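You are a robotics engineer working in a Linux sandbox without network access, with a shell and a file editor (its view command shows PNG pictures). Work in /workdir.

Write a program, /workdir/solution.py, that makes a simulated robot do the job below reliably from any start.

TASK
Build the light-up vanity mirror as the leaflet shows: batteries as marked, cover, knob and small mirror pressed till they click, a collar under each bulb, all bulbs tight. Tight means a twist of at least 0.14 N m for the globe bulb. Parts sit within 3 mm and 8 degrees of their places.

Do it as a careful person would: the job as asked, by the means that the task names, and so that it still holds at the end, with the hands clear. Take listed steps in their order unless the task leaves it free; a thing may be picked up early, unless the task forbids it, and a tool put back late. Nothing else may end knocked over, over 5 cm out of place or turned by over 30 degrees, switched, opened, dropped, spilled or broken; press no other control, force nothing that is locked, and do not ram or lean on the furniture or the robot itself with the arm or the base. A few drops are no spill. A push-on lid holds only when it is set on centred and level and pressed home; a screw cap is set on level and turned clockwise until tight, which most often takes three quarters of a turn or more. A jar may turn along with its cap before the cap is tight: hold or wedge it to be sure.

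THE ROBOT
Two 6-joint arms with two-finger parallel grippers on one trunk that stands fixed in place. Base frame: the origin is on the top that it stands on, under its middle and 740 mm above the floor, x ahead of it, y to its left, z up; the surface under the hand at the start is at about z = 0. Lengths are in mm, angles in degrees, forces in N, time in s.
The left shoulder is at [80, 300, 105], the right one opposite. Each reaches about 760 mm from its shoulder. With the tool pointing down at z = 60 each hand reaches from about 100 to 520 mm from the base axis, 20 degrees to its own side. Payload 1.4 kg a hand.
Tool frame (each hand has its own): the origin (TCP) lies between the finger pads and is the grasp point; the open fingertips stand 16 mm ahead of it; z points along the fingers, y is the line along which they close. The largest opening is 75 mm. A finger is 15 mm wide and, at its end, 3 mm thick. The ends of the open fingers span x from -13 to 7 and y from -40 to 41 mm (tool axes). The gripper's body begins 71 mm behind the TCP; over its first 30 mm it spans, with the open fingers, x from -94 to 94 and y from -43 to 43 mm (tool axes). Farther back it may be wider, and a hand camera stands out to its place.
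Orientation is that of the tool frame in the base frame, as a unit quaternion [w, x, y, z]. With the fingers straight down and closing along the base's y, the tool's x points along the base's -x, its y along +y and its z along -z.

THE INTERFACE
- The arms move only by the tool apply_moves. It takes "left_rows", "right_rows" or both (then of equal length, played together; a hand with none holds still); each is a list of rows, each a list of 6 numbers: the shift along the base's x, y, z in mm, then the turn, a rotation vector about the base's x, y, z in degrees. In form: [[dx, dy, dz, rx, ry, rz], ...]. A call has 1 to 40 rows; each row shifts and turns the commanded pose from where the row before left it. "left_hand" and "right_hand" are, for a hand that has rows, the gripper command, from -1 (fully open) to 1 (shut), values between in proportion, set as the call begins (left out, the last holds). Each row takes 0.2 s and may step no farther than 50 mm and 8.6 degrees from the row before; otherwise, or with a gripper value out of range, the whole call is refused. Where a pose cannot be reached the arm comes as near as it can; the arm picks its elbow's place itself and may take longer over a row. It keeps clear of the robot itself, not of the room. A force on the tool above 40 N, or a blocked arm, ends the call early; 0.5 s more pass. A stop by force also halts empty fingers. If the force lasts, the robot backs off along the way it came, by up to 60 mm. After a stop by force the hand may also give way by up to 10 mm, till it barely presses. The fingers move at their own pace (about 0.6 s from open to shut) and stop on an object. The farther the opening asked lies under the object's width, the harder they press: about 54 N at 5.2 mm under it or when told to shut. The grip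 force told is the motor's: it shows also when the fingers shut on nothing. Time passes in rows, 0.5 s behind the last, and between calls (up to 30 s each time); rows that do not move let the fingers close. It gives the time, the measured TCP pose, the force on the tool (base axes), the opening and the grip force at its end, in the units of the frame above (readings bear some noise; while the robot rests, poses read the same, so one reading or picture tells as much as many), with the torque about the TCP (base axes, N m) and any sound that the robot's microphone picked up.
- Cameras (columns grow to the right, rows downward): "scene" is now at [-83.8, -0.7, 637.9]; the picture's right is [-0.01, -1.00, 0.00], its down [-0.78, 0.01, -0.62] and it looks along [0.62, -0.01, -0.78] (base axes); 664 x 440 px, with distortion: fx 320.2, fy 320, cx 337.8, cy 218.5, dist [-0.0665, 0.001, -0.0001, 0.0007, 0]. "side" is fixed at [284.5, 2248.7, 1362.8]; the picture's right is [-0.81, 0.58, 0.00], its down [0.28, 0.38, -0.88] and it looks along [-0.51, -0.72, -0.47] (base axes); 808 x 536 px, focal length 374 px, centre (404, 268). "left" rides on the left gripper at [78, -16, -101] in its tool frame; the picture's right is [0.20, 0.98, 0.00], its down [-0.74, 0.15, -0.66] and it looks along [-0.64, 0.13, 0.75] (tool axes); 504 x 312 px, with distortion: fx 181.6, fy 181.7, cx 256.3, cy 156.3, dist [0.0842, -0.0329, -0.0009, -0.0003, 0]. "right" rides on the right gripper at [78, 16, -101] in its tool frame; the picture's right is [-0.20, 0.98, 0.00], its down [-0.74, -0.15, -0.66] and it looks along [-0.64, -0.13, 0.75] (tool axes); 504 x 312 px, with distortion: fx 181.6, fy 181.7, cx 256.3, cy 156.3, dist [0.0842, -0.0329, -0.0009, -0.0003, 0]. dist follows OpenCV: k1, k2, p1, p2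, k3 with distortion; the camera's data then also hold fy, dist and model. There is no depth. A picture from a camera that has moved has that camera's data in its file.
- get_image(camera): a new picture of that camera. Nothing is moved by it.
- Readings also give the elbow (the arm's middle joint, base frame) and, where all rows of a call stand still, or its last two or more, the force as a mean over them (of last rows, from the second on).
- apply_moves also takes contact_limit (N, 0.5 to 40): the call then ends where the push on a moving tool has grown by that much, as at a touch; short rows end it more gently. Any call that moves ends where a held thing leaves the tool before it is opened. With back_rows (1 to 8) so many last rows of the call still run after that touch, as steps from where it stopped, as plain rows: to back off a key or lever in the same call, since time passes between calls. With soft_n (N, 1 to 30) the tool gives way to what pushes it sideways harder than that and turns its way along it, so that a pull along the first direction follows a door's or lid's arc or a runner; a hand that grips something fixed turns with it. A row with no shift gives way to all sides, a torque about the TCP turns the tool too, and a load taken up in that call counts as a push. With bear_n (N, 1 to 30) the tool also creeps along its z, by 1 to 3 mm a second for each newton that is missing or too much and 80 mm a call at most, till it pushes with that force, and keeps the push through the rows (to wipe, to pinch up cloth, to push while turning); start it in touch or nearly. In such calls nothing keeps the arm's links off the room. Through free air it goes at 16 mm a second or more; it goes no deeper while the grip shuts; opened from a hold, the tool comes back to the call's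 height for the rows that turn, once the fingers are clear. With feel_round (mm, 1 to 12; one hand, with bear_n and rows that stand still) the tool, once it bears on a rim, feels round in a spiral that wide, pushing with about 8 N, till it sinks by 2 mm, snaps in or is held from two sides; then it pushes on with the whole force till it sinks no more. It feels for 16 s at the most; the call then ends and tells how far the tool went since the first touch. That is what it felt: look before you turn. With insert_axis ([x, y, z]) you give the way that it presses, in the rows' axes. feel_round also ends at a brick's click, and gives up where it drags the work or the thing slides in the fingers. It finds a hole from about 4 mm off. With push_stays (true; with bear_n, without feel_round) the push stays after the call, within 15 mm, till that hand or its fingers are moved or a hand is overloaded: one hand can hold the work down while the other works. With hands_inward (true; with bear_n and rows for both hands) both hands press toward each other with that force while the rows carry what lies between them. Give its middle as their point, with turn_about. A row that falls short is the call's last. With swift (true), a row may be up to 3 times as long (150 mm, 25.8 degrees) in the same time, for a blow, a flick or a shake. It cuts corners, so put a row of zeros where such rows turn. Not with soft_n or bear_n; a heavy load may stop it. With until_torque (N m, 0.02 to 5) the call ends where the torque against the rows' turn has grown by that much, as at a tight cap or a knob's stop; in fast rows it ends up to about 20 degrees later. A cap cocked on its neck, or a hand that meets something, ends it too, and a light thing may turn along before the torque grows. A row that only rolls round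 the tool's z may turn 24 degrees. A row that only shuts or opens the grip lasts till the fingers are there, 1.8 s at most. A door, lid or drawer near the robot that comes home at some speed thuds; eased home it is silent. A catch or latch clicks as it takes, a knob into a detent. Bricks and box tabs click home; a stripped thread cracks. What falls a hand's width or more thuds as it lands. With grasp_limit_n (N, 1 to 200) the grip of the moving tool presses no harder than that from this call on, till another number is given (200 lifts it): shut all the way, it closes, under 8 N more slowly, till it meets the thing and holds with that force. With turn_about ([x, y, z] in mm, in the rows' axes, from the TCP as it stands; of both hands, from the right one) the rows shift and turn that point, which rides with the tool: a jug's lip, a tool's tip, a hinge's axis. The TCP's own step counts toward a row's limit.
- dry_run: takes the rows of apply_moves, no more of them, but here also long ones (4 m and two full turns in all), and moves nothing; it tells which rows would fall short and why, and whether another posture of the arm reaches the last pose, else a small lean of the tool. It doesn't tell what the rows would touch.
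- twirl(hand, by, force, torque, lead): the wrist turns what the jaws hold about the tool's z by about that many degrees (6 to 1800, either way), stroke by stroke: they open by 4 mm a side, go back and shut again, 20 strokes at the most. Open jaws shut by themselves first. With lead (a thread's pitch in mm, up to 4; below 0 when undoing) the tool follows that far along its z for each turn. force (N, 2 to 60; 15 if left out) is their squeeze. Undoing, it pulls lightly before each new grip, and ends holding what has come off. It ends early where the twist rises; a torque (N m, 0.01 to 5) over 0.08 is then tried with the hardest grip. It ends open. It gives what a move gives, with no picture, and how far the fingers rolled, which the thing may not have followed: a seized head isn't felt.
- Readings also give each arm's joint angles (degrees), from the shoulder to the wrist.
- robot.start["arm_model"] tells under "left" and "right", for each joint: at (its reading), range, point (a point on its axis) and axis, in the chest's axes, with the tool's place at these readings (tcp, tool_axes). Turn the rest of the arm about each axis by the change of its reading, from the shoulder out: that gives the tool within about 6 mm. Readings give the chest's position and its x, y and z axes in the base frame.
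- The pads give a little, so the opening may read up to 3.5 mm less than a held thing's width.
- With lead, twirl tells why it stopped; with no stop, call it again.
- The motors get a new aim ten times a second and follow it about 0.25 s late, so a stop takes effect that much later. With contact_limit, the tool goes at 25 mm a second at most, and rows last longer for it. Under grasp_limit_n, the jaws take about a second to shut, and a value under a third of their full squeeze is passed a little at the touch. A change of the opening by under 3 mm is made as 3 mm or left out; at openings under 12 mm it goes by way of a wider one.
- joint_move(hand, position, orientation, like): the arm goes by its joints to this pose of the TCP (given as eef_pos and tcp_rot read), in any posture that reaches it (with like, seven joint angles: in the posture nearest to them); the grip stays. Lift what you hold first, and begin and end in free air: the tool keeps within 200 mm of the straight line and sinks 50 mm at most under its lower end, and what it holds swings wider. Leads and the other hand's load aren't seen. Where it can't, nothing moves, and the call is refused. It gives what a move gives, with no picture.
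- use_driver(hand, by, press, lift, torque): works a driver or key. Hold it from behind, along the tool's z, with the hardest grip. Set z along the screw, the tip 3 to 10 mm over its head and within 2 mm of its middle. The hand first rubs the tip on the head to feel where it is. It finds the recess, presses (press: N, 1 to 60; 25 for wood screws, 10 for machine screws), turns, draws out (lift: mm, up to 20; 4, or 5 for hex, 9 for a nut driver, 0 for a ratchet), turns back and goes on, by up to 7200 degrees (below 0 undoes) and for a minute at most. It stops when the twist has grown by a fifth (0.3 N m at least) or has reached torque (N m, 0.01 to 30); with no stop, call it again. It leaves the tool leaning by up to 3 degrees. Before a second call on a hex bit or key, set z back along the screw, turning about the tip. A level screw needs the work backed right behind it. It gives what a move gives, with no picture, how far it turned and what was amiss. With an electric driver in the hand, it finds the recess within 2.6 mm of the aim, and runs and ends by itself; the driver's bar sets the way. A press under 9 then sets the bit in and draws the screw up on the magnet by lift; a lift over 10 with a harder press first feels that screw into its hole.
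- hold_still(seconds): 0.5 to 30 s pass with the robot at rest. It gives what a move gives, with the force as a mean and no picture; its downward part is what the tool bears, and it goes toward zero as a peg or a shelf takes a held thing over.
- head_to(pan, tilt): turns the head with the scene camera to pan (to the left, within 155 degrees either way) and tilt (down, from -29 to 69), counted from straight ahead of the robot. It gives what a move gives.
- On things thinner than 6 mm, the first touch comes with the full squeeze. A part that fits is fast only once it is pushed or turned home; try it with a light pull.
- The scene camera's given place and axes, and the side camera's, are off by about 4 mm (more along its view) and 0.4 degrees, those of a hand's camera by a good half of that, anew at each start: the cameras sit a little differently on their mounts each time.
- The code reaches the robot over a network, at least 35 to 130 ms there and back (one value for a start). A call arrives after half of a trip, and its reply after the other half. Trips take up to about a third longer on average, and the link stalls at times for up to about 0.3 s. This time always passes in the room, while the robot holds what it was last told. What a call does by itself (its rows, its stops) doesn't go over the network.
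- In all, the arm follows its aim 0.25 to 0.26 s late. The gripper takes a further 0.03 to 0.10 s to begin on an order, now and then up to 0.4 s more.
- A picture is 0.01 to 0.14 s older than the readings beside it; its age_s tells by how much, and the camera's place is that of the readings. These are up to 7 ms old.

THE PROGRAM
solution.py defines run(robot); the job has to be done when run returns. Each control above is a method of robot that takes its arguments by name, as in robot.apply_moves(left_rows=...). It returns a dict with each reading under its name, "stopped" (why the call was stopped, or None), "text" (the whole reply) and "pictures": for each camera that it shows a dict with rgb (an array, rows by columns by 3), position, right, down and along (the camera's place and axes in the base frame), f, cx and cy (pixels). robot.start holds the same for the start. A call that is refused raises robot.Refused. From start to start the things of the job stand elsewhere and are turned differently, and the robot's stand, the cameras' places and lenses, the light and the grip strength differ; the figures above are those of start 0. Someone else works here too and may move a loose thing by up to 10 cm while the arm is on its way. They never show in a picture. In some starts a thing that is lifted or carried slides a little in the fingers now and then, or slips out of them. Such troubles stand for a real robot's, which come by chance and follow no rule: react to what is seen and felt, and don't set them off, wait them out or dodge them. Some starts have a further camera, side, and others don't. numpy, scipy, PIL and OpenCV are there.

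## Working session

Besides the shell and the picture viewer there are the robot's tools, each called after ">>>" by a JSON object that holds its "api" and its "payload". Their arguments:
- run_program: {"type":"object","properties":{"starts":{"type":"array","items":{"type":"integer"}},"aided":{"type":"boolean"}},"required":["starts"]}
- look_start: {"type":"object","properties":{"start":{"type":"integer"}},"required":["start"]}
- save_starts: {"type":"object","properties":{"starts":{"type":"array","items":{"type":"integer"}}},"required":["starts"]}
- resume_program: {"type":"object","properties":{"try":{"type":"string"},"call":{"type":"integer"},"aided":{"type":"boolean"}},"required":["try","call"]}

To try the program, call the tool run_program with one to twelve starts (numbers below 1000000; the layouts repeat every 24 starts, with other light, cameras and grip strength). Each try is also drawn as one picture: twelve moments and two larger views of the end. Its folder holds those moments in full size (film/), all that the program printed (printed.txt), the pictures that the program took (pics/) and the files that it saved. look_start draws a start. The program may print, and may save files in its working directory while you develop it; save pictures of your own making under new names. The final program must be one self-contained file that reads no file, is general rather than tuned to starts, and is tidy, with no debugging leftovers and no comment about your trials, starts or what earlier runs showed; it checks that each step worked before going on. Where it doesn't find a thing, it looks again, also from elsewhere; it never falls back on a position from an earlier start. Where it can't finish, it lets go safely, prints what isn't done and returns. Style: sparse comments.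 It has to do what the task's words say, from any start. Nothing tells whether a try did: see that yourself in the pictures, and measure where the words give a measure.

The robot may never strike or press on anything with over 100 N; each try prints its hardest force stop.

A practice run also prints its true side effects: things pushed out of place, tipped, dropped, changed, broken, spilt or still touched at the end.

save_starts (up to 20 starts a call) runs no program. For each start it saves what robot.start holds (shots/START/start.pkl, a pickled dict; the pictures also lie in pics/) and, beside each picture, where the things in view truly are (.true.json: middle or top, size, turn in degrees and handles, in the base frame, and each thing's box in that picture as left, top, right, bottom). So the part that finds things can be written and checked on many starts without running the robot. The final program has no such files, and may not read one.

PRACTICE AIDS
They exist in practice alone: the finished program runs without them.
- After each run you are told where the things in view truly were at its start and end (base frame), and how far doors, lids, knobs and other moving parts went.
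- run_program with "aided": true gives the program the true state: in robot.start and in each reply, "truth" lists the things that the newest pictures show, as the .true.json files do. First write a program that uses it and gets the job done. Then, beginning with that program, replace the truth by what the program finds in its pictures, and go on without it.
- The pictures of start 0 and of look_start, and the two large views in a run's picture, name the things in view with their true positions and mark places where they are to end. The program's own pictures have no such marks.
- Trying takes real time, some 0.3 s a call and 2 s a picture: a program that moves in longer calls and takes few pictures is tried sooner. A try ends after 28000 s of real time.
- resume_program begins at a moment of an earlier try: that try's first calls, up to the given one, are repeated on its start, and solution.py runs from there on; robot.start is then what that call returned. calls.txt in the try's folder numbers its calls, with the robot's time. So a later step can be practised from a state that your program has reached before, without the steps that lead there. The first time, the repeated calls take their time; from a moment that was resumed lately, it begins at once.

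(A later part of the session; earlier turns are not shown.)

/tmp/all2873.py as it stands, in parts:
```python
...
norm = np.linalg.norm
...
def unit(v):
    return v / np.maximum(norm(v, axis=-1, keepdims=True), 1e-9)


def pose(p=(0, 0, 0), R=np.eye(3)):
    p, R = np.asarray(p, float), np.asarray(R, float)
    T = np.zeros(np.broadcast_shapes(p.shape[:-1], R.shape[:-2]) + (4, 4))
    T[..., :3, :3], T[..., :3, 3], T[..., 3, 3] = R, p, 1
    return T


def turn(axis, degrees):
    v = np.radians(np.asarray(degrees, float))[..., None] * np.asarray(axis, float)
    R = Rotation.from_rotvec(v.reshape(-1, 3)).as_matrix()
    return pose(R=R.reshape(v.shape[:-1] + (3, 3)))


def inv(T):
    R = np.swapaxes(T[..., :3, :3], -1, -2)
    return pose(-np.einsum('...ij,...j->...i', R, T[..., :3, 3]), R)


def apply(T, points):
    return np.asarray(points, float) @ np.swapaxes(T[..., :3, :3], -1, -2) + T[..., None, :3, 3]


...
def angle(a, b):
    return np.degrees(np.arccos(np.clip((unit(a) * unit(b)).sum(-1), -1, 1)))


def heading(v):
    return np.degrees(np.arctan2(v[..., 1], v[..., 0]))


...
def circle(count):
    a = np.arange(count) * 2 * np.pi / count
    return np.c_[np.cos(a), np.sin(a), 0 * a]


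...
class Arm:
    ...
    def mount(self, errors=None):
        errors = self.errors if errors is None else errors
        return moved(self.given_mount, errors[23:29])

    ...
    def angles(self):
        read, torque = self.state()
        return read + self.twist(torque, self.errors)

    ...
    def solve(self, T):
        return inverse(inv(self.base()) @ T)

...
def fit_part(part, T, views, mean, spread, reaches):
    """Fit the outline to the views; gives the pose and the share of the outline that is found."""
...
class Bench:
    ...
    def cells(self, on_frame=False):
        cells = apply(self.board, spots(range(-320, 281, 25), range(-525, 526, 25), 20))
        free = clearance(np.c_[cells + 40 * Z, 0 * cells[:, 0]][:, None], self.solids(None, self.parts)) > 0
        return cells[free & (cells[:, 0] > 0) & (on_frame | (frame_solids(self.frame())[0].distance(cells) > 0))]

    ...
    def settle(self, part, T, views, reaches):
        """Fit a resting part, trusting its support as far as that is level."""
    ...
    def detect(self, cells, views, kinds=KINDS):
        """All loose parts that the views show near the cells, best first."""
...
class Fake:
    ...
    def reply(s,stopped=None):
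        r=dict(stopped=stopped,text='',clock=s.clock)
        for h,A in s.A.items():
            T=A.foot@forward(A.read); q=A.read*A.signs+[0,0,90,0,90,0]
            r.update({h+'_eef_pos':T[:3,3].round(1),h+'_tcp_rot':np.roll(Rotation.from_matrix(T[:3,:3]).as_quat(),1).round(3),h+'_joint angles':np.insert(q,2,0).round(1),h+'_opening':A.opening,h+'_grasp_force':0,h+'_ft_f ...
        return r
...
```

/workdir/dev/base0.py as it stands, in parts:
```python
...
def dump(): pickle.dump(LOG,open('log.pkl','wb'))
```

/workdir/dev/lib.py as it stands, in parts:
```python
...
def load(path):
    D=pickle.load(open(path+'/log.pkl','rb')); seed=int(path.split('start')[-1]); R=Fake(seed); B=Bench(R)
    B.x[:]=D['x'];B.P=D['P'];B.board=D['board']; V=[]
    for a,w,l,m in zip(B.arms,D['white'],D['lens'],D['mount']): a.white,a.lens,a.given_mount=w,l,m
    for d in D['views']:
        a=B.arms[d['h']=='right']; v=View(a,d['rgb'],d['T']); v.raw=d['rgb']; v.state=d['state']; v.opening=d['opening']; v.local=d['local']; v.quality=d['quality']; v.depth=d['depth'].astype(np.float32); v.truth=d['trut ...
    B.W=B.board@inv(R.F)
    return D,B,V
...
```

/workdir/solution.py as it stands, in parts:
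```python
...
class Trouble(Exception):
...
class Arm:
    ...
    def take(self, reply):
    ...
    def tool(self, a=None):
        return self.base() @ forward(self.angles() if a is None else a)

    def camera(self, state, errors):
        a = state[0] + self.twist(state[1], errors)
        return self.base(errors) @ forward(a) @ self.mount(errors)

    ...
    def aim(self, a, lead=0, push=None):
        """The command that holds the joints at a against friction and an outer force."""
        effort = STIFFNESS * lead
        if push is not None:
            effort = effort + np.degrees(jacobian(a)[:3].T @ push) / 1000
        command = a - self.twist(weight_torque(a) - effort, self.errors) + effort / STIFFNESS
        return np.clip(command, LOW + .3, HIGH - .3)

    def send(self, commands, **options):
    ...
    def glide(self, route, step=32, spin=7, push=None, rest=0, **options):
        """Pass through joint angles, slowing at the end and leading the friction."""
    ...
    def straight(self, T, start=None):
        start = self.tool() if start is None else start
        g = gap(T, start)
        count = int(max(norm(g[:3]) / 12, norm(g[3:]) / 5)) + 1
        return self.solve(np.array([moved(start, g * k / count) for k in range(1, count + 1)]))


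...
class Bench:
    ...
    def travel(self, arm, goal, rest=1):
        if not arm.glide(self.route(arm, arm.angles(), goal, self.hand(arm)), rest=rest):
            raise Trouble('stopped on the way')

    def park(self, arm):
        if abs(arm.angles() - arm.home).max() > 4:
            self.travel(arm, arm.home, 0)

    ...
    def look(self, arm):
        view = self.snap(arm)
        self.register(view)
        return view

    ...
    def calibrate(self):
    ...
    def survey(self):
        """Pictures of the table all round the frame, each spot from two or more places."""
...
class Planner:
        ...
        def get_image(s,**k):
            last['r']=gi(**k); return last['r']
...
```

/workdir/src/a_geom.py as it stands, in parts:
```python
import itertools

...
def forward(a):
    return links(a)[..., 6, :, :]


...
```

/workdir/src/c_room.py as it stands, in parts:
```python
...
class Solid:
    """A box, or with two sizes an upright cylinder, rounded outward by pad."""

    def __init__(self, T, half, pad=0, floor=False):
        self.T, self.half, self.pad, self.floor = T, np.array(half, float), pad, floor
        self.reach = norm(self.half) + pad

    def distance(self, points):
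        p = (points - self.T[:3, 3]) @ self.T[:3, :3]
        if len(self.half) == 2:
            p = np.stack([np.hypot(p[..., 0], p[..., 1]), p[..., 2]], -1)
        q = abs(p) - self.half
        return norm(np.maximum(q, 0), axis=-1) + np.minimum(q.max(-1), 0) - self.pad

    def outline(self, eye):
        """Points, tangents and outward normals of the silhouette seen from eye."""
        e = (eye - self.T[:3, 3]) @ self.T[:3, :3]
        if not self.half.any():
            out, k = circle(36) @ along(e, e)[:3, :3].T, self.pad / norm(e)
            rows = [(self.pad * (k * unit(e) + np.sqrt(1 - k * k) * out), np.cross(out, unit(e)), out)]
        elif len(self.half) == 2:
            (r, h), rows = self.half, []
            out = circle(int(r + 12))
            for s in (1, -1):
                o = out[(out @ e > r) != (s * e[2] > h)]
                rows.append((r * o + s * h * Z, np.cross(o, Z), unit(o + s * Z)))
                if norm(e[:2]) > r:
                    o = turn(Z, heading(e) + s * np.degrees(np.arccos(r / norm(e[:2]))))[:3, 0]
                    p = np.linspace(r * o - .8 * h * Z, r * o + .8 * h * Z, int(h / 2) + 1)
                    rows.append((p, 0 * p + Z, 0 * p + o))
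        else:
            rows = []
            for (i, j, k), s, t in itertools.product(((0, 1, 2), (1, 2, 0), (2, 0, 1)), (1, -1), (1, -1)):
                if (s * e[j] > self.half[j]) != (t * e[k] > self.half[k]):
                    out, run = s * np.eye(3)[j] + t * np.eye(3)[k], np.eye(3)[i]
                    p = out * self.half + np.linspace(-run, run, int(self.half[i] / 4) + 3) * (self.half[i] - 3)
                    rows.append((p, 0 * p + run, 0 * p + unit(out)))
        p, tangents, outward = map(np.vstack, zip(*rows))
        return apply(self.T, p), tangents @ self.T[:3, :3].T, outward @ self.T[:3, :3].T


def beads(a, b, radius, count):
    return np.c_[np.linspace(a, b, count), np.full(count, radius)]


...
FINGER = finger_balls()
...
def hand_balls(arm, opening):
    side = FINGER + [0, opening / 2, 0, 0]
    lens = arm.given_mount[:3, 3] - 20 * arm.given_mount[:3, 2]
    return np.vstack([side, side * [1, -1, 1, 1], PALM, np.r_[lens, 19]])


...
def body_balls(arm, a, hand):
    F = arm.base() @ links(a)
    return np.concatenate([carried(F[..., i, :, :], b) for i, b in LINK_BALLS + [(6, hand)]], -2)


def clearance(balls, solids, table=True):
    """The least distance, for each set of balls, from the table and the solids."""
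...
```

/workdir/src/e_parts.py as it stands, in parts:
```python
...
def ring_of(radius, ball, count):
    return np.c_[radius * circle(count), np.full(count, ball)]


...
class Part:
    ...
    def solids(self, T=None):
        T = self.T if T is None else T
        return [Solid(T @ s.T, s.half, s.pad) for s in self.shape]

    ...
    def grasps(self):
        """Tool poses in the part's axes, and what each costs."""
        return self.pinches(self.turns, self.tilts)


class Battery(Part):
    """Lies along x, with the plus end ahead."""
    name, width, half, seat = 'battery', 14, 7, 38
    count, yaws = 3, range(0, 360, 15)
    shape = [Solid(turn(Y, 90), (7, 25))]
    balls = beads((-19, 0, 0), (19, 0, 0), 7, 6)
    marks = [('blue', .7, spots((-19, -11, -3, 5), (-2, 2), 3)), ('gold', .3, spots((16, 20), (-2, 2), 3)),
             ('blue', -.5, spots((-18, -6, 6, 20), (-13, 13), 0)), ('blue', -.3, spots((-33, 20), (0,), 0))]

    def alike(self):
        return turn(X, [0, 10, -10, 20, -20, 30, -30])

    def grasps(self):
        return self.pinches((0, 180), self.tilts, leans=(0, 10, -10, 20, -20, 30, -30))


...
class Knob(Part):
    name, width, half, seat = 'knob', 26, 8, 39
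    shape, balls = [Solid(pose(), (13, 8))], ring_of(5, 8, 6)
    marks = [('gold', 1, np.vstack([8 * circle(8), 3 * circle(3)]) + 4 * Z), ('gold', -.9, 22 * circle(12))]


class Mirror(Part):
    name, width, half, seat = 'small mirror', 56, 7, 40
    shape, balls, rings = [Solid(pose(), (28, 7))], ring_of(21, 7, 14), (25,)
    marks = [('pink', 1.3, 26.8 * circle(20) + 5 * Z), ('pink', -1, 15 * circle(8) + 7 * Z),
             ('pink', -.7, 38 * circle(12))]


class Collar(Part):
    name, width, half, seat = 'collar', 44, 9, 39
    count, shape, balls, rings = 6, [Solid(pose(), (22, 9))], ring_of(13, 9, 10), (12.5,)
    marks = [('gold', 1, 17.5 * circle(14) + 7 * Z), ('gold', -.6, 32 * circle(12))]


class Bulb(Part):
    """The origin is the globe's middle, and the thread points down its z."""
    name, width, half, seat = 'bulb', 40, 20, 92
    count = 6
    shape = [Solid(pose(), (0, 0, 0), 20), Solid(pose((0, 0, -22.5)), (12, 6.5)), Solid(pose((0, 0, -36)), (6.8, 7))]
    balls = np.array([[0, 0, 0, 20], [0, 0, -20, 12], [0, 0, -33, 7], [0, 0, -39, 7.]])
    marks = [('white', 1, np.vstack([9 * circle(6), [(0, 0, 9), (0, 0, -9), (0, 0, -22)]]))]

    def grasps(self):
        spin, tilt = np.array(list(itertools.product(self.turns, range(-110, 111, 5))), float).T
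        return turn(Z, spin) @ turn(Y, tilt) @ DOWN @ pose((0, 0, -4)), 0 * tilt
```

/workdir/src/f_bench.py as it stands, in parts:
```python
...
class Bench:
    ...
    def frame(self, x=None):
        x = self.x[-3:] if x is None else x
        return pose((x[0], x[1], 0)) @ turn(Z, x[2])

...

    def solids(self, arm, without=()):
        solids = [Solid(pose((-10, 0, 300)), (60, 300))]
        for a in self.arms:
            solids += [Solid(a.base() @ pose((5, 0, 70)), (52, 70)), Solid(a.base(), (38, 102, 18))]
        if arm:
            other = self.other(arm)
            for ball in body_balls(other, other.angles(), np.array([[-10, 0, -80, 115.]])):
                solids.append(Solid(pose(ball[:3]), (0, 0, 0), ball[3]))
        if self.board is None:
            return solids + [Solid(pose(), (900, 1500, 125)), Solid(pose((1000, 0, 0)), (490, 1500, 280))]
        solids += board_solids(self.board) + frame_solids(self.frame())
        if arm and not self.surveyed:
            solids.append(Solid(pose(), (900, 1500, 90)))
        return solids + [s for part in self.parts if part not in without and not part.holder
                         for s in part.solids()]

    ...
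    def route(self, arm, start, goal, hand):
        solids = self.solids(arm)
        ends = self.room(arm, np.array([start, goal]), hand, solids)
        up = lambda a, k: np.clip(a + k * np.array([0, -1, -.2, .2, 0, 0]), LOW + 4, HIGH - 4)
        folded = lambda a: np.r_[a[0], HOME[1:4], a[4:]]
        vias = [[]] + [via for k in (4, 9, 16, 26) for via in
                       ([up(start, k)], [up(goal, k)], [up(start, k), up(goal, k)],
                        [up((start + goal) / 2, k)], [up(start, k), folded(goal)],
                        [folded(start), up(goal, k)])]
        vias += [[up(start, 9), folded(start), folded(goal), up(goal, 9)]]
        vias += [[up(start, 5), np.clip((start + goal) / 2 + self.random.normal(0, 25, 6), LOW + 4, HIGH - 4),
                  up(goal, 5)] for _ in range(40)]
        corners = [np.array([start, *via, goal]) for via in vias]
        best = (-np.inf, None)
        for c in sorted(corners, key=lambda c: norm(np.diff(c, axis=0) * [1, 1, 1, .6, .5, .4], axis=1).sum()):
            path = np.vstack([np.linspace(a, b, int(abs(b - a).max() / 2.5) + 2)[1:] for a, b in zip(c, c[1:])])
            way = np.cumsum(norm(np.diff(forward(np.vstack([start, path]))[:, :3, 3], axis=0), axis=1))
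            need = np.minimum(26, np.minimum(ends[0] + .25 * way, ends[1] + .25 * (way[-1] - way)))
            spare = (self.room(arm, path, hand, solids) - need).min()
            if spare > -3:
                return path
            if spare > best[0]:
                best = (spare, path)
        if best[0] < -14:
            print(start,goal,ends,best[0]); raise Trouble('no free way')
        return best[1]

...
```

```bash
cd /workdir && cat dev/lib.py dev/fake.py dev/x2.py dev/x3.py dev/t1.py dev/t2.py; ls start0/pics shots/0 shots/0/* runs/011_start5 | head -80; rm -f dev/ba.pkl dev/ba2.pkl
```

```text
import sys,time,pickle,glob,os
os.chdir('/workdir'); sys.path.insert(0,'dev')
_f=f'/tmp/all{os.getpid()}.py'; open(_f,'w').write(''.join(open(f).read() for f in sorted(glob.glob('src/[a-z]_*.py'))+['dev/fake.py']).replace('~keep','np.logical_not(keep)')); exec(compile(open(_f).read(),_f,'exec'))
np.set_printoptions(precision=2,suppress=True,linewidth=220)
from mont import mont
def load(path):
    D=pickle.load(open(path+'/log.pkl','rb')); seed=int(path.split('start')[-1]); R=Fake(seed); B=Bench(R)
    B.x[:]=D['x'];B.P=D['P'];B.board=D['board']; V=[]
    for a,w,l,m in zip(B.arms,D['white'],D['lens'],D['mount']): a.white,a.lens,a.given_mount=w,l,m
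    for d in D['views']:
        a=B.arms[d['h']=='right']; v=View(a,d['rgb'],d['T']); v.raw=d['rgb']; v.state=d['state']; v.opening=d['opening']; v.local=d['local']; v.quality=d['quality']; v.depth=d['depth'].astype(np.float32); v.truth=d['truth']; v.tag=d['tag']; V.append(v)
    B.W=B.board@inv(R.F)
    return D,B,V
def draw(v,pts=(),scale=1,mask=False,crop=None,text=''):
    im=v.raw.copy()
    if mask: im[v.depth<1000,2]=160
    im=cv2.resize(im,None,fx=scale,fy=scale,interpolation=cv2.INTER_CUBIC)
    for P,c in pts:
        for u in (v.project(P) if P.shape[-1]==3 else P).reshape(-1,2): cv2.circle(im,tuple((((u+.5)*scale-.5)*8).astype(int)),6,c,-1,cv2.LINE_AA,3)
    if crop is not None:
        u=(v.project(np.array(crop[0]))+.5)*scale; h=crop[1]; im=cv2.getRectSubPix(im,(2*h,2*h),(float(round(u[0]))+.5,float(round(u[1]))+.5))
    if text: cv2.putText(im,text,(2,im.shape[0]-4),0,.4,(255,255,0))
    return im
def truths(V):
    out={}
    for v in V:
        for t in (v.truth['things'] if isinstance(v.truth,dict) else v.truth or []):
            if 'centre' in t: out.setdefault((t['name'],tuple(t['centre'])),t)
    return list(out.values())
NAMES={'globe bulb':'Bulb','dimmer knob':'Knob','battery':'Battery','magnifying mirror':'Mirror','battery cover':'Cover','bulb collar':'Collar'}
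def centre(p,T=None):
    T=p.T if T is None else T
    return apply(T,[(0,0,-13 if isinstance(p,Bulb) else 0)])[0]
def compare(B,parts,T,verbose=False):
    T=[t for t in T if t['name'] in NAMES]; used=set(); rows=[]
    for p in parts:
        c=apply(inv(B.W),[centre(p)])[0]; m=[i for i,t in enumerate(T) if NAMES[t['name']]==type(p).__name__ and norm(c-t['centre'])<22]
        if m:
            t=T[m[0]]; used.add(m[0]); rows.append((p,t,c-t['centre']))
            if verbose: print('  ',type(p).__name__.ljust(8),'%.2f'%p.score,c-t['centre'],'yaw',t['yaw'],'%.0f'%heading(p.T[:3,2] if isinstance(p,Bulb) else p.T[:3,0]),'tilt',t['tilt'],'%.0f'%angle(p.T[:3,2],Z),len(p.views))
        else: rows.append((p,None,c))
    return rows,[t for i,t in enumerate(T) if i not in used]
# kinematic stand-in for the robot with a crude renderer (development only)
import pickle, json, copy
FR={0:(345,70),3:(345,70),7:(345,70),10:(345,70),16:(345,70),19:(345,70),20:(345,70),21:(345,70),1:(295,220),8:(295,220),2:(345,-230),13:(345,-230),4:(295,120),12:(295,120),5:(345,20),6:(345,170),9:(345,170),11:(345,170),15:(345,170),22:(345,170),14:(345,120),17:(295,320),18:(295,520),23:(295,520)}
class Refused(Exception): pass
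class Fake:
    Refused=Refused
    def __init__(s,seed,err=1):
        s.start=pickle.load(open(f'/workdir/shots/{seed%24}/start.pkl','rb')); s.rng=np.random.default_rng(seed)
        s.F=pose((*FR[seed%24],0)); s.clock=0; s.calls=0; s.pics=0; s.polys=[]
        s.A={h:Arm(s,h,ERROR_MEAN+err*ERROR_SD*s.rng.normal(size=len(ERROR_SD))*.8) for h in ('left','right')}
    def reply(s,stopped=None):
        r=dict(stopped=stopped,text='',clock=s.clock)
        for h,A in s.A.items():
            T=A.foot@forward(A.read); q=A.read*A.signs+[0,0,90,0,90,0]
            r.update({h+'_eef_pos':T[:3,3].round(1),h+'_tcp_rot':np.roll(Rotation.from_matrix(T[:3,:3]).as_quat(),1).round(3),h+'_joint angles':np.insert(q,2,0).round(1),h+'_opening':A.opening,h+'_grasp_force':0,h+'_ft_force':[0,0,0],h+'_wrist_torque':[0,0,0]})
        return r
    def apply_moves(s,**k):
        s.calls+=1
        for h,A in s.A.items():
            rows=k.get(h+'_rows')
            if rows is None: continue
            assert 1<=len(rows)<=40
            if h+'_hand' in k: assert -1<=k[h+'_hand']<=1; s.grip(A,(1-k[h+'_hand'])*37.5)
            for r in rows:
                r=np.array(r,float); assert norm(r[:3])<=50 and norm(r[3:])<=8.6,r
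                A.command=inverse(moved(forward(A.command),r)); assert np.isfinite(A.command).all()
                A.read=np.clip(A.read,A.command-FRICTION*.8,A.command+FRICTION*.8)
                s.step(A)
            s.clock+=.2*len(rows)+.6
        return s.reply()
    def grip(s,A,o): A.opening=o
    def step(s,A): pass
    def things(s): return []
    def get_image(s,camera):
        s.pics+=1; A=s.A[camera]; v=View(A,np.zeros((312,504,3),np.uint8),A.camera(A.state(),A.errors)); K=2
        im=np.full((312*K,504*K,3),(190,180,165),np.uint8)
        def poly(P,c):
            P=np.array(P,float); P=np.vstack([np.linspace(a,b,max(2,int(norm(a-b)/10))) for a,b in zip(P,np.roll(P,-1,0))])
            p=(P-v.T[:3,3])@v.T[:3,:3]
            if (p[:,2]<.45*norm(p,axis=1)).all() and norm(P[0]-P[len(P)//2])<300: return
            p[:,2]=np.maximum(p[:,2],norm(p[:,:2],axis=1)/1.64)
            cv2.fillPoly(im,[((v.image_of(p)*K+(K-1)/2)*16).round().astype(np.int32)],c,cv2.LINE_AA,4)
        rect=lambda x0,x1,y0,y1,z:apply(s.F,[(x0,y0,z),(x1,y0,z),(x1,y1,z),(x0,y1,z)])
        poly(rect(-145,355,-440,440,8),(115,110,112))
        for y in (240,-240): poly(rect(-121,101,y-18,y+18,29),(175,135,85))
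        poly(rect(-129.6,129.6,-168.6,168.6,29.3),(215,200,190)); poly(rect(-67.5,120.3,-107.6,107.6,32.3),(170,125,50)); poly(rect(-65.1,117.9,-105.2,105.2,32.3),(120,120,118))
        poly(rect(-106.6,-93.4,-60,125,31),(45,45,45))
        for x,y in BAYS: poly(rect(x-4,x+4,y-22,y-16,31),(200,70,50))
        for xy in SOCKETS: poly(apply(s.F,np.add((*xy,50),12*circle(20))),(210,195,185)); poly(apply(s.F,np.add((*xy,50),6.8*circle(20))),(40,35,30))
        for P,c in sorted(s.things(),key=lambda t:-norm(t[0].mean(0)-v.T[:3,3])):
            p=(P-v.T[:3,3])@v.T[:3,:3]
            if (p[:,2]>.53*norm(p,axis=1)).all(): cv2.fillConvexPoly(im,cv2.convexHull(((v.image_of(p)*K+(K-1)/2)*16).round().astype(np.int32)),c,cv2.LINE_AA,4)
        im=cv2.resize(im,(504,312),interpolation=cv2.INTER_AREA)
        v.block(carried(A.tool(),g-[0,0,0,1.5]) for g in hand_groups(A,A.opening))
        keep=s.held_mask(A,v) if hasattr(s,'held_mask') else False
        im[(v.depth<1000)&(v.depth>0)&~keep]=50
        return dict(pictures={camera:dict(rgb=np.clip(im+s.rng.normal(0,2,im.shape),0,255).astype(np.uint8))})

import pickle, traceback
def dumpviews(B,views,extra):
    out=[dict(h=v.arm.name,rgb=v.raw,state=v.state,opening=v.opening,T=v.T,local=v.local,quality=v.quality,depth=v.depth.astype(np.uint16),truth=v.truth,tag=getattr(v,'tag','')) for v in views]
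    pickle.dump(dict(views=out,x=B.x,P=B.P,board=B.board,white=[a.white for a in B.arms],lens=[a.lens for a in B.arms],mount=[a.given_mount for a in B.arms],**extra),open('log.pkl','wb'))
def spy(robot,B):
    ALL=[]; last={}
    gi=robot.get_image; sn=B.snap
    class P:
        def __getattr__(s,k): return getattr(robot,k)
        def get_image(s,**k):
            last['r']=gi(**k); return last['r']
    B.robot=P()
    def snap(arm):
        v=sn(arm); v.raw=last['r']['pictures'][arm.name]['rgb']; v.truth=last['r'].get('truth'); ALL.append(v); return v
    B.snap=snap
    return ALL
def run(robot):
    B=Bench(robot); ALL=spy(robot,B); n=0
    try:
        B.calibrate(); n=len(ALL); B.survey()
        for a in B.arms: B.travel(a,a.home,0)
    except Exception: print(traceback.format_exc()[-600:])
    dumpviews(B,ALL,dict(ncal=n))
exec(open('dev/lib.py').read())
ims=[]
for s in (2,5):
    D,B,V=load(f'runs/011_start{s}')
    for v in V:
        v.T=B.frame()@v.local if v.local is not None else v.arm.camera(v.state,v.arm.errors)
    parts=B.detect(B.cells(),V)
    n={}
    for p in parts:
        n[p.name]=n.get(p.name,0)+1
        if n[p.name]>{'collar':3,'bulb':3}.get(p.name,1) or p.name=='cover': continue
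        for v in p.views[:2 if s==2 else 1]:
            P,t,o=p.outline(p.T,v.T[:3,3]); f,nn,st,sh=v.edges(P,t,o,'tones',0,2); r=((f-v.project(P))*nn).sum(1); g=st>.022
            ims.append(draw(v,[(P[g&(abs(r)<.7)],(0,255,0)),(P[g&(abs(r)>=.7)],(0,120,255)),(P[sh&~g],(255,0,0))],4,crop=(centre(p),110),text=f'{p.name} {p.score:.2f}'))
mont(ims,'v/a.png',7,1)
import sys,time
for f in 'src/a_geom src/b_arm src/c_room src/d_sight src/e_parts src/f_bench src/g_plan dev/fake'.split(): exec(compile(open(f+'.py').read().replace('~keep','np.logical_not(keep)'),f,'exec'))
np.set_printoptions(precision=2,suppress=True,linewidth=220)
R=Fake(23); B=Bench(R)
ff=B.find_frame; rg=B.register; fa=B.face; ims=[]
def f(v): ims.append(v.rgb.astype(np.uint8)); r=ff(v); print('find',r,v.T[:3,3]); return r
def g(v): x=B.x[-3:].copy(); r=rg(v); print('  reg',x,r,v.quality); return r
def h(*a): r=fa(*a); print('face',a[1],r); return r
B.find_frame=f;B.register=g;B.face=h
try: B.calibrate()
except Exception as e: print(e)
sys.path.insert(0,'dev'); from mont import mont; mont(ims,'v/a.png',4,.6)
shots/0/start.pkl

runs/011_start5:
calls.txt
film
film.png
log.pkl
pics
printed.txt
solution.py

shots/0:
pics
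start.pkl

shots/0/pics:
000_left.json
000_left.png
000_left.true.json
000_right.json
000_right.png
000_right.true.json
000_scene.json
000_scene.png
000_scene.true.json
000_side.json
000_side.png
000_side.true.json

start0/pics:
000_left.json
000_left.png
000_right.json
000_right.png
000_scene.json
000_scene.png
000_side.json
000_side.png
```

View /workdir/start0/pics/000_scene.png

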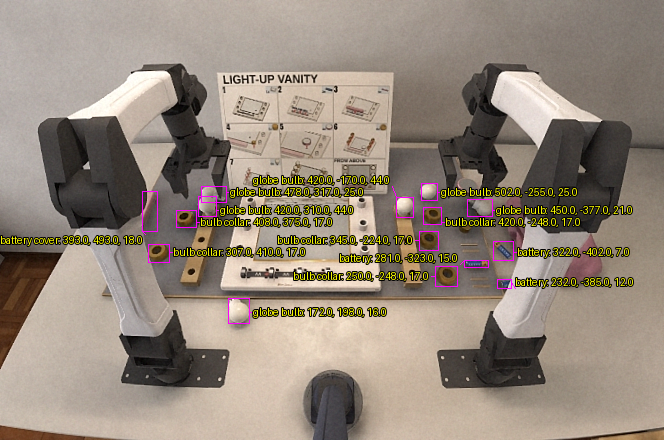

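```bash
cd /workdir && python - <<'EOF'
import re
s=open('src/c_room.py').read()
old=s[s.index("        elif len(self.half) == 2:\n            (r, h), rows"):s.index("        else:\n            rows = []\n            for (i, j, k)")]
new='''        elif len(self.half) == 2:
            rows, out = [], circle(int(self.half[0] + 14))
            corners = np.vstack([self.profile[0] * [0, 1], self.profile, self.profile[-1] * [0, 1]])
            normals = unit(np.diff(corners, axis=0)[:, ::-1] * [1, -1])
            for (r, z), (r2, z2), n, m in zip(corners[1:], corners[2:], normals, normals[1:]):
                sight = np.c_[out @ e - r, np.full(len(out), e[2] - z)]
                o = out[(sight @ n > 0) != (sight @ m > 0)]
                rows.append((r * o + z * Z, np.cross(o, Z), unit((n + m)[0] * o + (n + m)[1] * Z)))
                lean = m[0] * r - m[1] * (e[2] - z)
                for s in (1, -1) if abs(lean) < m[0] * norm(e[:2]) else ():
                    o = turn(Z, heading(e) + s * np.degrees(np.arccos(lean / m[0] / norm(e[:2]))))[:3, 0]
                    run, count = (r2 - r) * o + (z2 - z) * Z, int(abs(z2 - z) / 3) + 1
                    p = r * o + z * Z + np.outer((np.arange(count) + .5) / count, run)
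                    rows.append((p, 0 * p + unit(run), 0 * p + m[0] * o + m[1] * Z))
'''
s=s.replace(old,new)
s=s.replace('''    def __init__(self, T, half, pad=0, floor=False):
        self.T, self.half, self.pad, self.floor = T, np.array(half, float), pad, floor
        self.reach = norm(self.half) + pad
''','''    def __init__(self, T, half, pad=0, floor=False, profile=None):
        self.T, self.half, self.pad, self.floor = T, np.array(half, float), pad, floor
        self.reach, self.profile = norm(self.half) + pad, profile
''')
s=s.replace('''def beads(''','''def lathed(*profile, T=np.eye(4)):
    """A round solid from its radii and heights, bottom first."""
    profile = np.array(profile, float)
    middle = (profile[0, 1] + profile[-1, 1]) / 2
    return Solid(T @ pose(middle * Z), (profile[:, 0].max(), profile[-1, 1] - middle), profile=profile - [0, middle])


def beads(''')
open('src/c_room.py','w').write(s)
s=open('src/e_parts.py').read()
s=s.replace("Solid(T @ s.T, s.half, s.pad) for","Solid(T @ s.T, s.half, s.pad, profile=s.profile) for")
s=s.replace("[Solid(turn(Y, 90), (7, 25))]","[lathed((7, -25), (7, 23.5), T=turn(Y, 90))]")
s=s.replace("[Solid(pose(), (13, 8))]","[lathed((13, -8), (12, 8))]")
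s=s.replace("[Solid(pose(), (28, 7))], ring_of(21, 7, 14), (25,)","[lathed((28, -7), (26.5, 7))], ring_of(21, 7, 14), (23.8,)")
s=s.replace("[Solid(pose(), (22, 9))], ring_of(13, 9, 10), (12.5,)","[lathed((22, -9), (18.8, 9))], ring_of(13, 9, 10), (11,)")
s=s.replace("Solid(pose((0, 0, -22.5)), (12, 6.5)), Solid(pose((0, 0, -36)), (6.8, 7))]","lathed((13, -29), (13, -15)), lathed((6.8, -43), (6.8, -29))]")
open('src/e_parts.py','w').write(s)
EOF
cat > src/g_plan.py <<'EOF'


# ---------------------------------------------------------- choosing a grasp

def spread_for(part):
    return min(75, part.width + 20)


def away(T, height):
    """Tool poses raised within the plane between the fingers."""
    y = T[..., :3, 1]
    return pose(height * unit(Z - y[..., 2:] * y)) @ T


class Planner(Bench):
    def rate(self, arm, part, T, opening, rise, strict=True):
        """The cost of putting the tool at each pose from above; infinite where it can't."""
        cost = np.full(len(T), np.inf)
        a, above = arm.solve(T), arm.solve(away(T, rise))
        margin = np.minimum(arm.margin(a), arm.margin(above))
        ok = (margin > 2.5) & (T[:, 2, 2] < -.45)
        if not ok.any():
            return cost
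        other = self.other(arm)
        solids = self.solids(None, [part]) + self.arm_solids(other, other.home)
        near = [s for s in solids if s.distance(T[ok][:, :3, 3]).min() < 330]
        floors, things = [s for s in near if s.floor], [s for s in near if not s.floor]
        hand = hand_balls(arm, opening)
        low, high = body_balls(arm, a[ok], hand), body_balls(arm, above[ok], hand)
        fingers = np.arange(2 * len(FINGER)) + low.shape[1] - len(hand)
        room = np.minimum(clearance(low, things, table=False), clearance(high, things, table=False))
        body = clearance(np.delete(low, fingers, 1), floors + things)
        tips = clearance(low[:, fingers], floors)
        penalty = (40 * np.exp(-room / 2.5) + 40 * np.exp(-body / 5) + 30 * np.exp(-margin[ok] / 5)
                   + .008 * angle(T[ok][:, :3, 2], -Z) ** 2 + .02 * abs(a[ok][:, 5]))
        cost[ok] = np.where((room > (1 if strict else -4)) & (body > 3) & (tips > .5), penalty, np.inf)
        return cost

    def outlook(self, arm, T):
        """A cost for seeing little of the frame from these tool poses."""
        p = apply(inv(T @ arm.mount()) @ self.frame(), PROBES[::3])
        x, y = p[..., 0] / p[..., 2], p[..., 1] / p[..., 2]
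        seen = (p[..., 2] > 30) & (abs(x) < 1.25) & (abs(y) < .8) & ((y < -.2) | (abs(x) > .55))
        return 25 * np.exp(-seen.sum(-1) / 12)

    def carry_plan(self, arm, part, start, goals, fitting):
        """The cheapest grasp to take the part at start and set it at one of the goals."""
        G, first = part.grasps()
        first = first + self.rate(arm, part, start @ G, spread_for(part), 30)
        best, known = (np.inf, None, None), {}
        for i in np.argsort(first):
            if first[i] >= best[0]:
                break
            T = goals @ G[i]
            keys = [t.round(2).tobytes() for t in T + 1e-7]
            if any(key not in known for key in keys):
                cost = self.rate(arm, part, T, part.width + 8, 22)
                known.update(zip(keys, cost + (self.outlook(arm, T) if fitting else 0)))
            cost = first[i] + np.array([known[key] for key in keys])
            if cost.min() < best[0]:
                best = (cost.min(), G[i], goals[cost.argmin()])
        return best
EOF
python - <<'EOF'
s=open('/workdir/src/f_bench.py').read()
s=s.replace('''            other = self.other(arm)
            for ball in body_balls(other, other.angles(), np.array([[-10, 0, -80, 115.]])):
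                solids.append(Solid(pose(ball[:3]), (0, 0, 0), ball[3]))
''','''            solids += self.arm_solids(self.other(arm), self.other(arm).angles())
''')
s=s.replace('''    def solids(self, arm, without=()):''','''    def arm_solids(self, arm, a):
        return [Solid(pose(ball[:3]), (0, 0, 0), ball[3]) for ball in body_balls(arm, a, np.array([[-10, 0, -80, 115.]]))]

    def solids(self, arm, without=()):''')
s=s.replace("print(start,goal,ends,best[0]); raise","raise")
open('/workdir/src/f_bench.py','w').write(s)
EOF
sed -n 1,12p runs/009_start0/calls.txt | cut -c1-250; python - <<'EOF'
import pickle
s=pickle.load(open('/workdir/shots/5/start.pkl','rb')); print(list(s.keys()))
import json; print(open('/workdir/shots/5/pics/000_scene.true.json').read()[:900])
D=pickle.load(open('/workdir/runs/011_start5/log.pkl','rb'))
seen={}
for v in D['views']:
    for t in v['truth'] if isinstance(v['truth'],list) else v['truth']['things']:
        seen.setdefault((t['name'],tuple(t.get('centre',t.get('top',())))),t)
for k,t in sorted(seen.items()): print(k,t.get('yaw'),t.get('tilt'),t.get('size'))
EOF
```

```text
1 2.6 s apply_moves
2 5.2 s apply_moves
3 8.8 s apply_moves
4 10.6 s apply_moves
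['stopped', 'text', 'clock', 'left_eef_pos', 'left_tcp_rot', 'left_ft_force', 'left_wrist_torque', 'left_opening', 'left_grasp_force', 'left_joint angles', 'left_elbow', 'right_eef_pos', 'right_tcp_rot', 'right_ft_force', 'right_wrist_torque', 'right_opening', 'right_grasp_force', 'right_joint angles', 'right_elbow', 'chest position', 'chest axes', 'head pan, tilt', 'pictures', 'arm_model']
{"time_s": 0.0, "things": [{"name": "bulb collar", "centre": [335.0, 338.0, 17.0], "size": [44.0, 44.0, 18.0], "yaw": -90.0, "tilt": 0, "foot_top_z": [8.0, 26.0], "box": [207, 234, 226, 252]}, {"name": "bulb collar", "centre": [420.0, 338.0, 17.0], "size": [44.0, 44.0, 18.0], "yaw": -90.0, "tilt": 0, "foot_top_z": [8.0, 26.0], "box": [218, 207, 236, 224]}, {"name": "bulb collar", "centre": [230.0, -264.0, 17.0], "size": [44.0, 44.0, 18.0], "yaw": 2.0, "tilt": 0, "foot_top_z": [8.0, 26.0], "box": [468, 293, 491, 315]}, {"name": "bulb collar", "centre": [315.0, -282.0, 17.0], "size": [44.0, 44.0, 18.0], "yaw": -108.0, "tilt": 0, "foot_top_z": [8.0, 26.0], "box": [470, 260, 491, 280]}, {"name": "bulb collar", "centre": [420.0, -298.0, 17.0], "size": [44.0, 44.0, 18.0], "yaw": -90.0, "tilt": 0, "foot_top_z": [8.0, 26.0], "box": [469, 224, 489, 242]}, {"name": "globe bulb", "centre": [250.0, 
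('battery', (281.0, -373.0, 15.0)) -90.0 0 [50.0, 14.0, 14.0]
('battery', (327.0, -373.0, 15.0)) -90.0 0 [50.0, 14.0, 14.0]
('battery', (385.0, -471.0, 7.0)) -174.0 0 [50.0, 14.0, 14.0]
('battery cover', (368.0, 436.0, 18.0)) -154.0 0 [197.0, 30.0, 20.0]
('bulb collar', (181.0, 406.0, 13.0)) -92.0 12 [44.0, 44.0, 18.0]
('bulb collar', (230.0, -264.0, 17.0)) 2.0 0 [44.0, 44.0, 18.0]
('bulb collar', (315.0, -282.0, 17.0)) -108.0 0 [44.0, 44.0, 18.0]
('bulb collar', (335.0, 338.0, 17.0)) -90.0 0 [44.0, 44.0, 18.0]
('bulb collar', (420.0, -298.0, 17.0)) -90.0 0 [44.0, 44.0, 18.0]
('bulb collar', (420.0, 338.0, 17.0)) -90.0 0 [44.0, 44.0, 18.0]
('dimmer knob', (248.0, -456.0, 8.0)) 105.0 0 [26.0, 26.0, 16.0]
('globe bulb', (250.0, 260.0, 44.0)) -90.0 0 [40.0, 40.0, 66.0]
('globe bulb', (342.0, -175.0, 25.0)) 177.0 74 [40.0, 40.0, 66.0]
('globe bulb', (417.0, 216.0, 32.0)) -150.0 47 [40.0, 40.0, 66.0]
('globe bulb', (488.0, -252.0, 25.0)) 149.0 74 [40.0, 40.0, 66.0]
('globe bulb', (508.0, 319.0, 25.0)) 57.0 74 [40.0, 40.0, 66.0]
('globe bulb', (546.0, -388.0, 25.0)) -91.0 74 [40.0, 40.0, 66.0]
('magnifying mirror', (403.0, -393.0, 15.0)) 10.0 0 [56.0, 56.0, 14.0]
```

```bash
cd /workdir && cat > src/h_hands.py <<'EOF'


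# ------------------------------------------------------- taking and setting down

class Handler(Planner):
    def grip(self, arm, opening, force=200):
        arm.send([arm.command], grasp_limit_n=force, **{f'{arm.name}_hand': 1 - opening / 37.5})

    def resync(self, arm):
        """After a stop the commanded pose is unknown; a joint move sets it anew."""
        command = arm.read.copy()
        T = arm.foot @ forward(command)
        quaternion = np.roll(Rotation.from_matrix(T[:3, :3]).as_quat(), 1)
        arm.take(self.robot.joint_move(hand=arm.name, position=T[:3, 3].tolist(), orientation=quaternion.tolist()))
        arm.command = command

    def go(self, arm, T, step=14, **options):
        path = arm.straight(T)
        if arm.margin(path).min() < -3:
            raise Trouble('out of reach')
        if not arm.glide(path, step, rest=1, **options):
            raise Trouble('stopped: ' + str(arm.reply['stopped']))

    def above(self, arm, T, height, lift=away):
        """Joint angles as near to this height over T as the arm reaches."""
        a = arm.solve(np.array([lift(T, h) for h in np.linspace(height, 10, 16)]))
        if not (arm.margin(a) > 1).any():
            raise Trouble('out of reach')
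        return a[arm.margin(a) > 1][0]

    def refit(self, part, views, reaches):
        part.T, share = self.settle(part, part.T, views, reaches)
        return share

    def weigh(self, arm, view):
        """Fit where the held part sits in the hand."""
        part, near = arm.held, copy.copy(view)
        near.T = arm.mount()
        part.views = part.views[-2:] + [near]
        part.T, share = fit_part(part, part.T, part.views, part.guess, (2.5, 1.5, 2, 2, 4, 2), (5, 3, 2, 2))
        return share

    def pick(self, arm, part, G):
        self.park(self.other(arm))
        self.travel(arm, self.above(arm, part.T @ G, 85))
        self.grip(arm, spread_for(part))
        views = [self.look(arm)]
        self.refit(part, views, (6, 3, 2))
        self.go(arm, away(part.T @ G, 28))
        views.append(self.look(arm))
        self.refit(part, views, (4, 2, 2))
        self.go(arm, part.T @ G, 8)
        self.grip(arm, 0, part.grip)
        part.T = inv(arm.tool()) @ part.T
        part.T[1, 3] = 0
        part.guess, part.holder, part.views, arm.held = part.T, arm, [], part
        self.go(arm, arm.tool(self.above(arm, arm.tool(), 35, raised)))
        self.weigh(arm, self.look(arm))

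    def sight(self, arm):
        """Look at the held part and the frame; gives the part's pose in the frame's axes."""
        view = self.look(arm)
        self.weigh(arm, view)
        return inv(self.frame()) @ view.T @ inv(arm.mount()) @ arm.held.T

    def steer(self, arm, seen, wanted):
        """The tool pose that takes the held part from where it is seen to where it is wanted."""
        return arm.tool() @ arm.held.T @ inv(seen) @ wanted @ inv(arm.held.T)

    def bear(self, arm, T, forces):
        """Push down at T with each of the forces in turn."""
        a = arm.solve(T)
        return arm.send([arm.aim(a, 0, -force * Z) for force in forces])

    def release(self, arm):
        part = arm.held
        self.grip(arm, min(75, arm.opening + 9))
        part.T, part.holder, arm.held = arm.tool() @ part.T, None, None
        self.go(arm, arm.tool(self.above(arm, arm.tool(), 35)), 8)
EOF
sed -i 's/^import itertools/import copy\nimport itertools/' src/a_geom.py
cat > dev/x2.py <<'EOF'

import pickle, traceback, time, os
LOG=open('log.txt','w')
def log(*a):
    with np.printoptions(precision=1,suppress=True,linewidth=200): print(*a,file=LOG,flush=True)
def dumpviews(B,views,extra={}):
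    out=[dict(h=v.arm.name,rgb=v.raw,state=v.state,opening=v.opening,T=v.T,local=v.local,quality=v.quality,depth=v.depth.astype(np.uint16),truth=v.truth,tag=getattr(v,'tag',''),held=v.held,mount=v.mount,frame=v.frame,fits=v.fits) for v in views]
    pickle.dump(dict(views=out,x=B.x,P=B.P,board=B.board,white=[a.white for a in B.arms],lens=[a.lens for a in B.arms],mount=[a.given_mount for a in B.arms],**extra),open('log.pkl','wb'))
class Spy:
    def __init__(s,robot): s.r=robot; s.n=0; s.last=None; s.start=robot.start; s.Refused=robot.Refused; s.tag=''
    def __getattr__(s,k):
        f=getattr(s.r,k)
        def g(*a,**kw):
            r=s.last=f(*a,**kw); s.n+=1
            odd={x:r[x] for x in r if x not in s.start and x not in ('truth',)}
            if r.get('stopped') or odd: log('   call',s.n,k,r.get('stopped'),odd)
            return r
        return g
def spy(B):
    ALL=[]; sn=B.snap; R=B.robot
    def snap(arm):
        v=sn(arm); v.raw=R.last['pictures'][arm.name]['rgb']; v.truth=R.last.get('truth'); v.tag=R.tag; v.held=arm.held and arm.held.name; v.mount=arm.mount(); v.frame=B.frame(); v.fits=[]; ALL.append(v); return v
    B.snap=snap
    fp=globals()['fit_part']
    def fit(part,T,views,*a):
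        r=fp(part,T,views,*a)
        if views: views[-1].fits.append((type(part).__name__,inv(views[-1].T)@r[0],r[1]))
        return r
    globals()['fit_part']=fit
    return ALL
def save_state(B,name):
    st=dict(n=B.robot.n,start={k:v for k,v in B.robot.start.items()},x=B.x,P=B.P,board=B.board,
      arms=[dict(white=a.white,command=a.command) for a in B.arms],
      parts=[(type(p).__name__,{k:v for k,v in p.__dict__.items() if k not in('views','holder')},p.holder and p.holder.name) for p in B.parts])
    pickle.dump(st,open(name+'.state','wb')); log('STATE',name,'call',B.robot.n)
def load_state(cls,robot,path):
    st=pickle.load(open(path,'rb')); R=Spy(robot); now=robot.start; R.start=st['start']; R.n=st['n']; B=cls(R)
    B.x[:]=st['x']; B.P=st['P']; B.board=st['board']; B.surveyed=True
    for a,d in zip(B.arms,st['arms']):
        a.__dict__.update(d)
        if 'left_eef_pos' in now: a.take(now)
    for k,d,h in st['parts']:
        p=globals()[k](d['T']); p.__dict__.update(d); B.parts.append(p)
        if h: p.holder=B.arms[h=='right']; p.holder.held=p
    return B
TN={'globe bulb':'Bulb','dimmer knob':'Knob','battery':'Battery','magnifying mirror':'Mirror','battery cover':'Cover','bulb collar':'Collar'}
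def truth_near(B,truth,name,local):
    if not truth: return None
    truth=truth['things'] if isinstance(truth,dict) else truth
    f=[t for t in truth if 'frame' in t['name'] or 'vanity' in t['name'] and 'leaf' not in t['name']]
    if f: B.ftruth=f[0]
    f=getattr(B,'ftruth',None)
    if f is None: return [t['name'] for t in truth]
    F=pose((*f['centre'][:2],0))@turn(Z,f['yaw']+90)
    c=[(apply(inv(F),[t['centre']])[0],t) for t in truth if TN.get(t['name'])==name]
    if not c: return None
    c,t=min(c,key=lambda c:norm(c[0]-local)); return c,t['yaw'],t['tilt'],'F',f['centre'],f['yaw']
EOF
cat > dev/x4.py <<'EOF'
def run(robot):
    B=Handler(Spy(robot)); ALL=spy(B)
    try:
        V=B.calibrate(); cells=B.cells(); V+=B.survey(cells)
        for v in V: v.T=B.frame()@v.local if v.local is not None else v.arm.camera(v.state,v.arm.errors)
        B.parts=[p for p in B.detect(cells,V) if p.score>.2]
        for a in B.arms: B.park(a)
        for a in B.arms: a.send([a.command])
        save_state(B,'s0')
        for p in B.parts: log(p.name,p.T[:3,3],p.score)
        log(B.robot.last['text'])
        r=B.robot.get_image(camera='scene'); log([ (t['name'],t.get('centre'),t.get('yaw')) for t in r['truth']] if isinstance(r['truth'],list) else r['truth'])
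    except Exception: print(traceback.format_exc()[-600:])
    dumpviews(B,ALL)
EOF
cat src/[a-z]_*.py dev/x2.py dev/x4.py > solution.py; python -c "import solution"
```

```text
(no output)
```

>>> {"api": "run_program", "payload": {"starts": [5], "aided": true}}

```text
start 5: the program ran to its end; ended at 169 s after 66 calls; force stops 0; side effects: none; picture: runs/012_start5/film.png
truly, at the start (base frame, mm): bulb collar middle [335.0, 338.0, 17.0], turned -90.0 degrees; bulb collar middle [420.0, 338.0, 17.0], turned -90.0 degrees; bulb collar middle [230.0, -264.0, 17.0], turned 2.0 degrees; bulb collar middle [315.0, -282.0, 17.0], turned -108.0 degrees; bulb collar middle [420.0, -298.0, 17.0], turned -90.0 degrees; globe bulb middle [250.0, 260.0, 44.0], turned -90.0 degrees; globe bulb middle [508.0, 319.0, 25.0], turned 57.0 degrees; globe bulb middle [417.0, 216.0, 32.0], turned -150.0 degrees; globe bulb middle [342.0, -175.0, 25.0], turned 177.0 degrees; globe bulb middle [488.0, -252.0, 25.0], turned 149.0 degrees; globe bulb middle [546.0, -388.0, 25.0], turned -91.0 degrees; battery middle [385.0, -471.0, 7.0], turned -174.0 degrees; battery middle [281.0, -373.0, 15.0], turned -90.0 degrees; battery middle [327.0, -373.0, 15.0], turned -90.0 degrees; battery cover middle [368.0, 436.0, 18.0], turned -154.0 degrees; magnifying mirror middle [403.0, -393.0, 15.0], turned 10.0 degrees
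truly, at the end (base frame, mm): bulb collar middle [181.0, 406.0, 13.0], turned -92.0 degrees; bulb collar middle [335.0, 338.0, 17.0], turned -90.0 degrees; bulb collar middle [420.0, 338.0, 17.0], turned -90.0 degrees; bulb collar middle [230.0, -264.0, 17.0], turned 2.0 degrees; bulb collar middle [315.0, -282.0, 17.0], turned -108.0 degrees; bulb collar middle [420.0, -298.0, 17.0], turned -90.0 degrees; globe bulb middle [250.0, 260.0, 44.0], turned -90.0 degrees; globe bulb middle [508.0, 319.0, 25.0], turned 57.0 degrees; globe bulb middle [417.0, 216.0, 32.0], turned -150.0 degrees; globe bulb middle [342.0, -175.0, 25.0], turned 177.0 degrees; globe bulb middle [488.0, -252.0, 25.0], turned 149.0 degrees; globe bulb middle [546.0, -388.0, 25.0], turned -91.0 degrees; battery middle [385.0, -471.0, 7.0], turned -174.0 degrees; battery middle [281.0, -373.0, 15.0], turned -90.0 degrees; battery middle [327.0, -373.0, 15.0], turned -90.0 degrees; battery cover middle [368.0, 436.0, 18.0], turned -154.0 degrees
```

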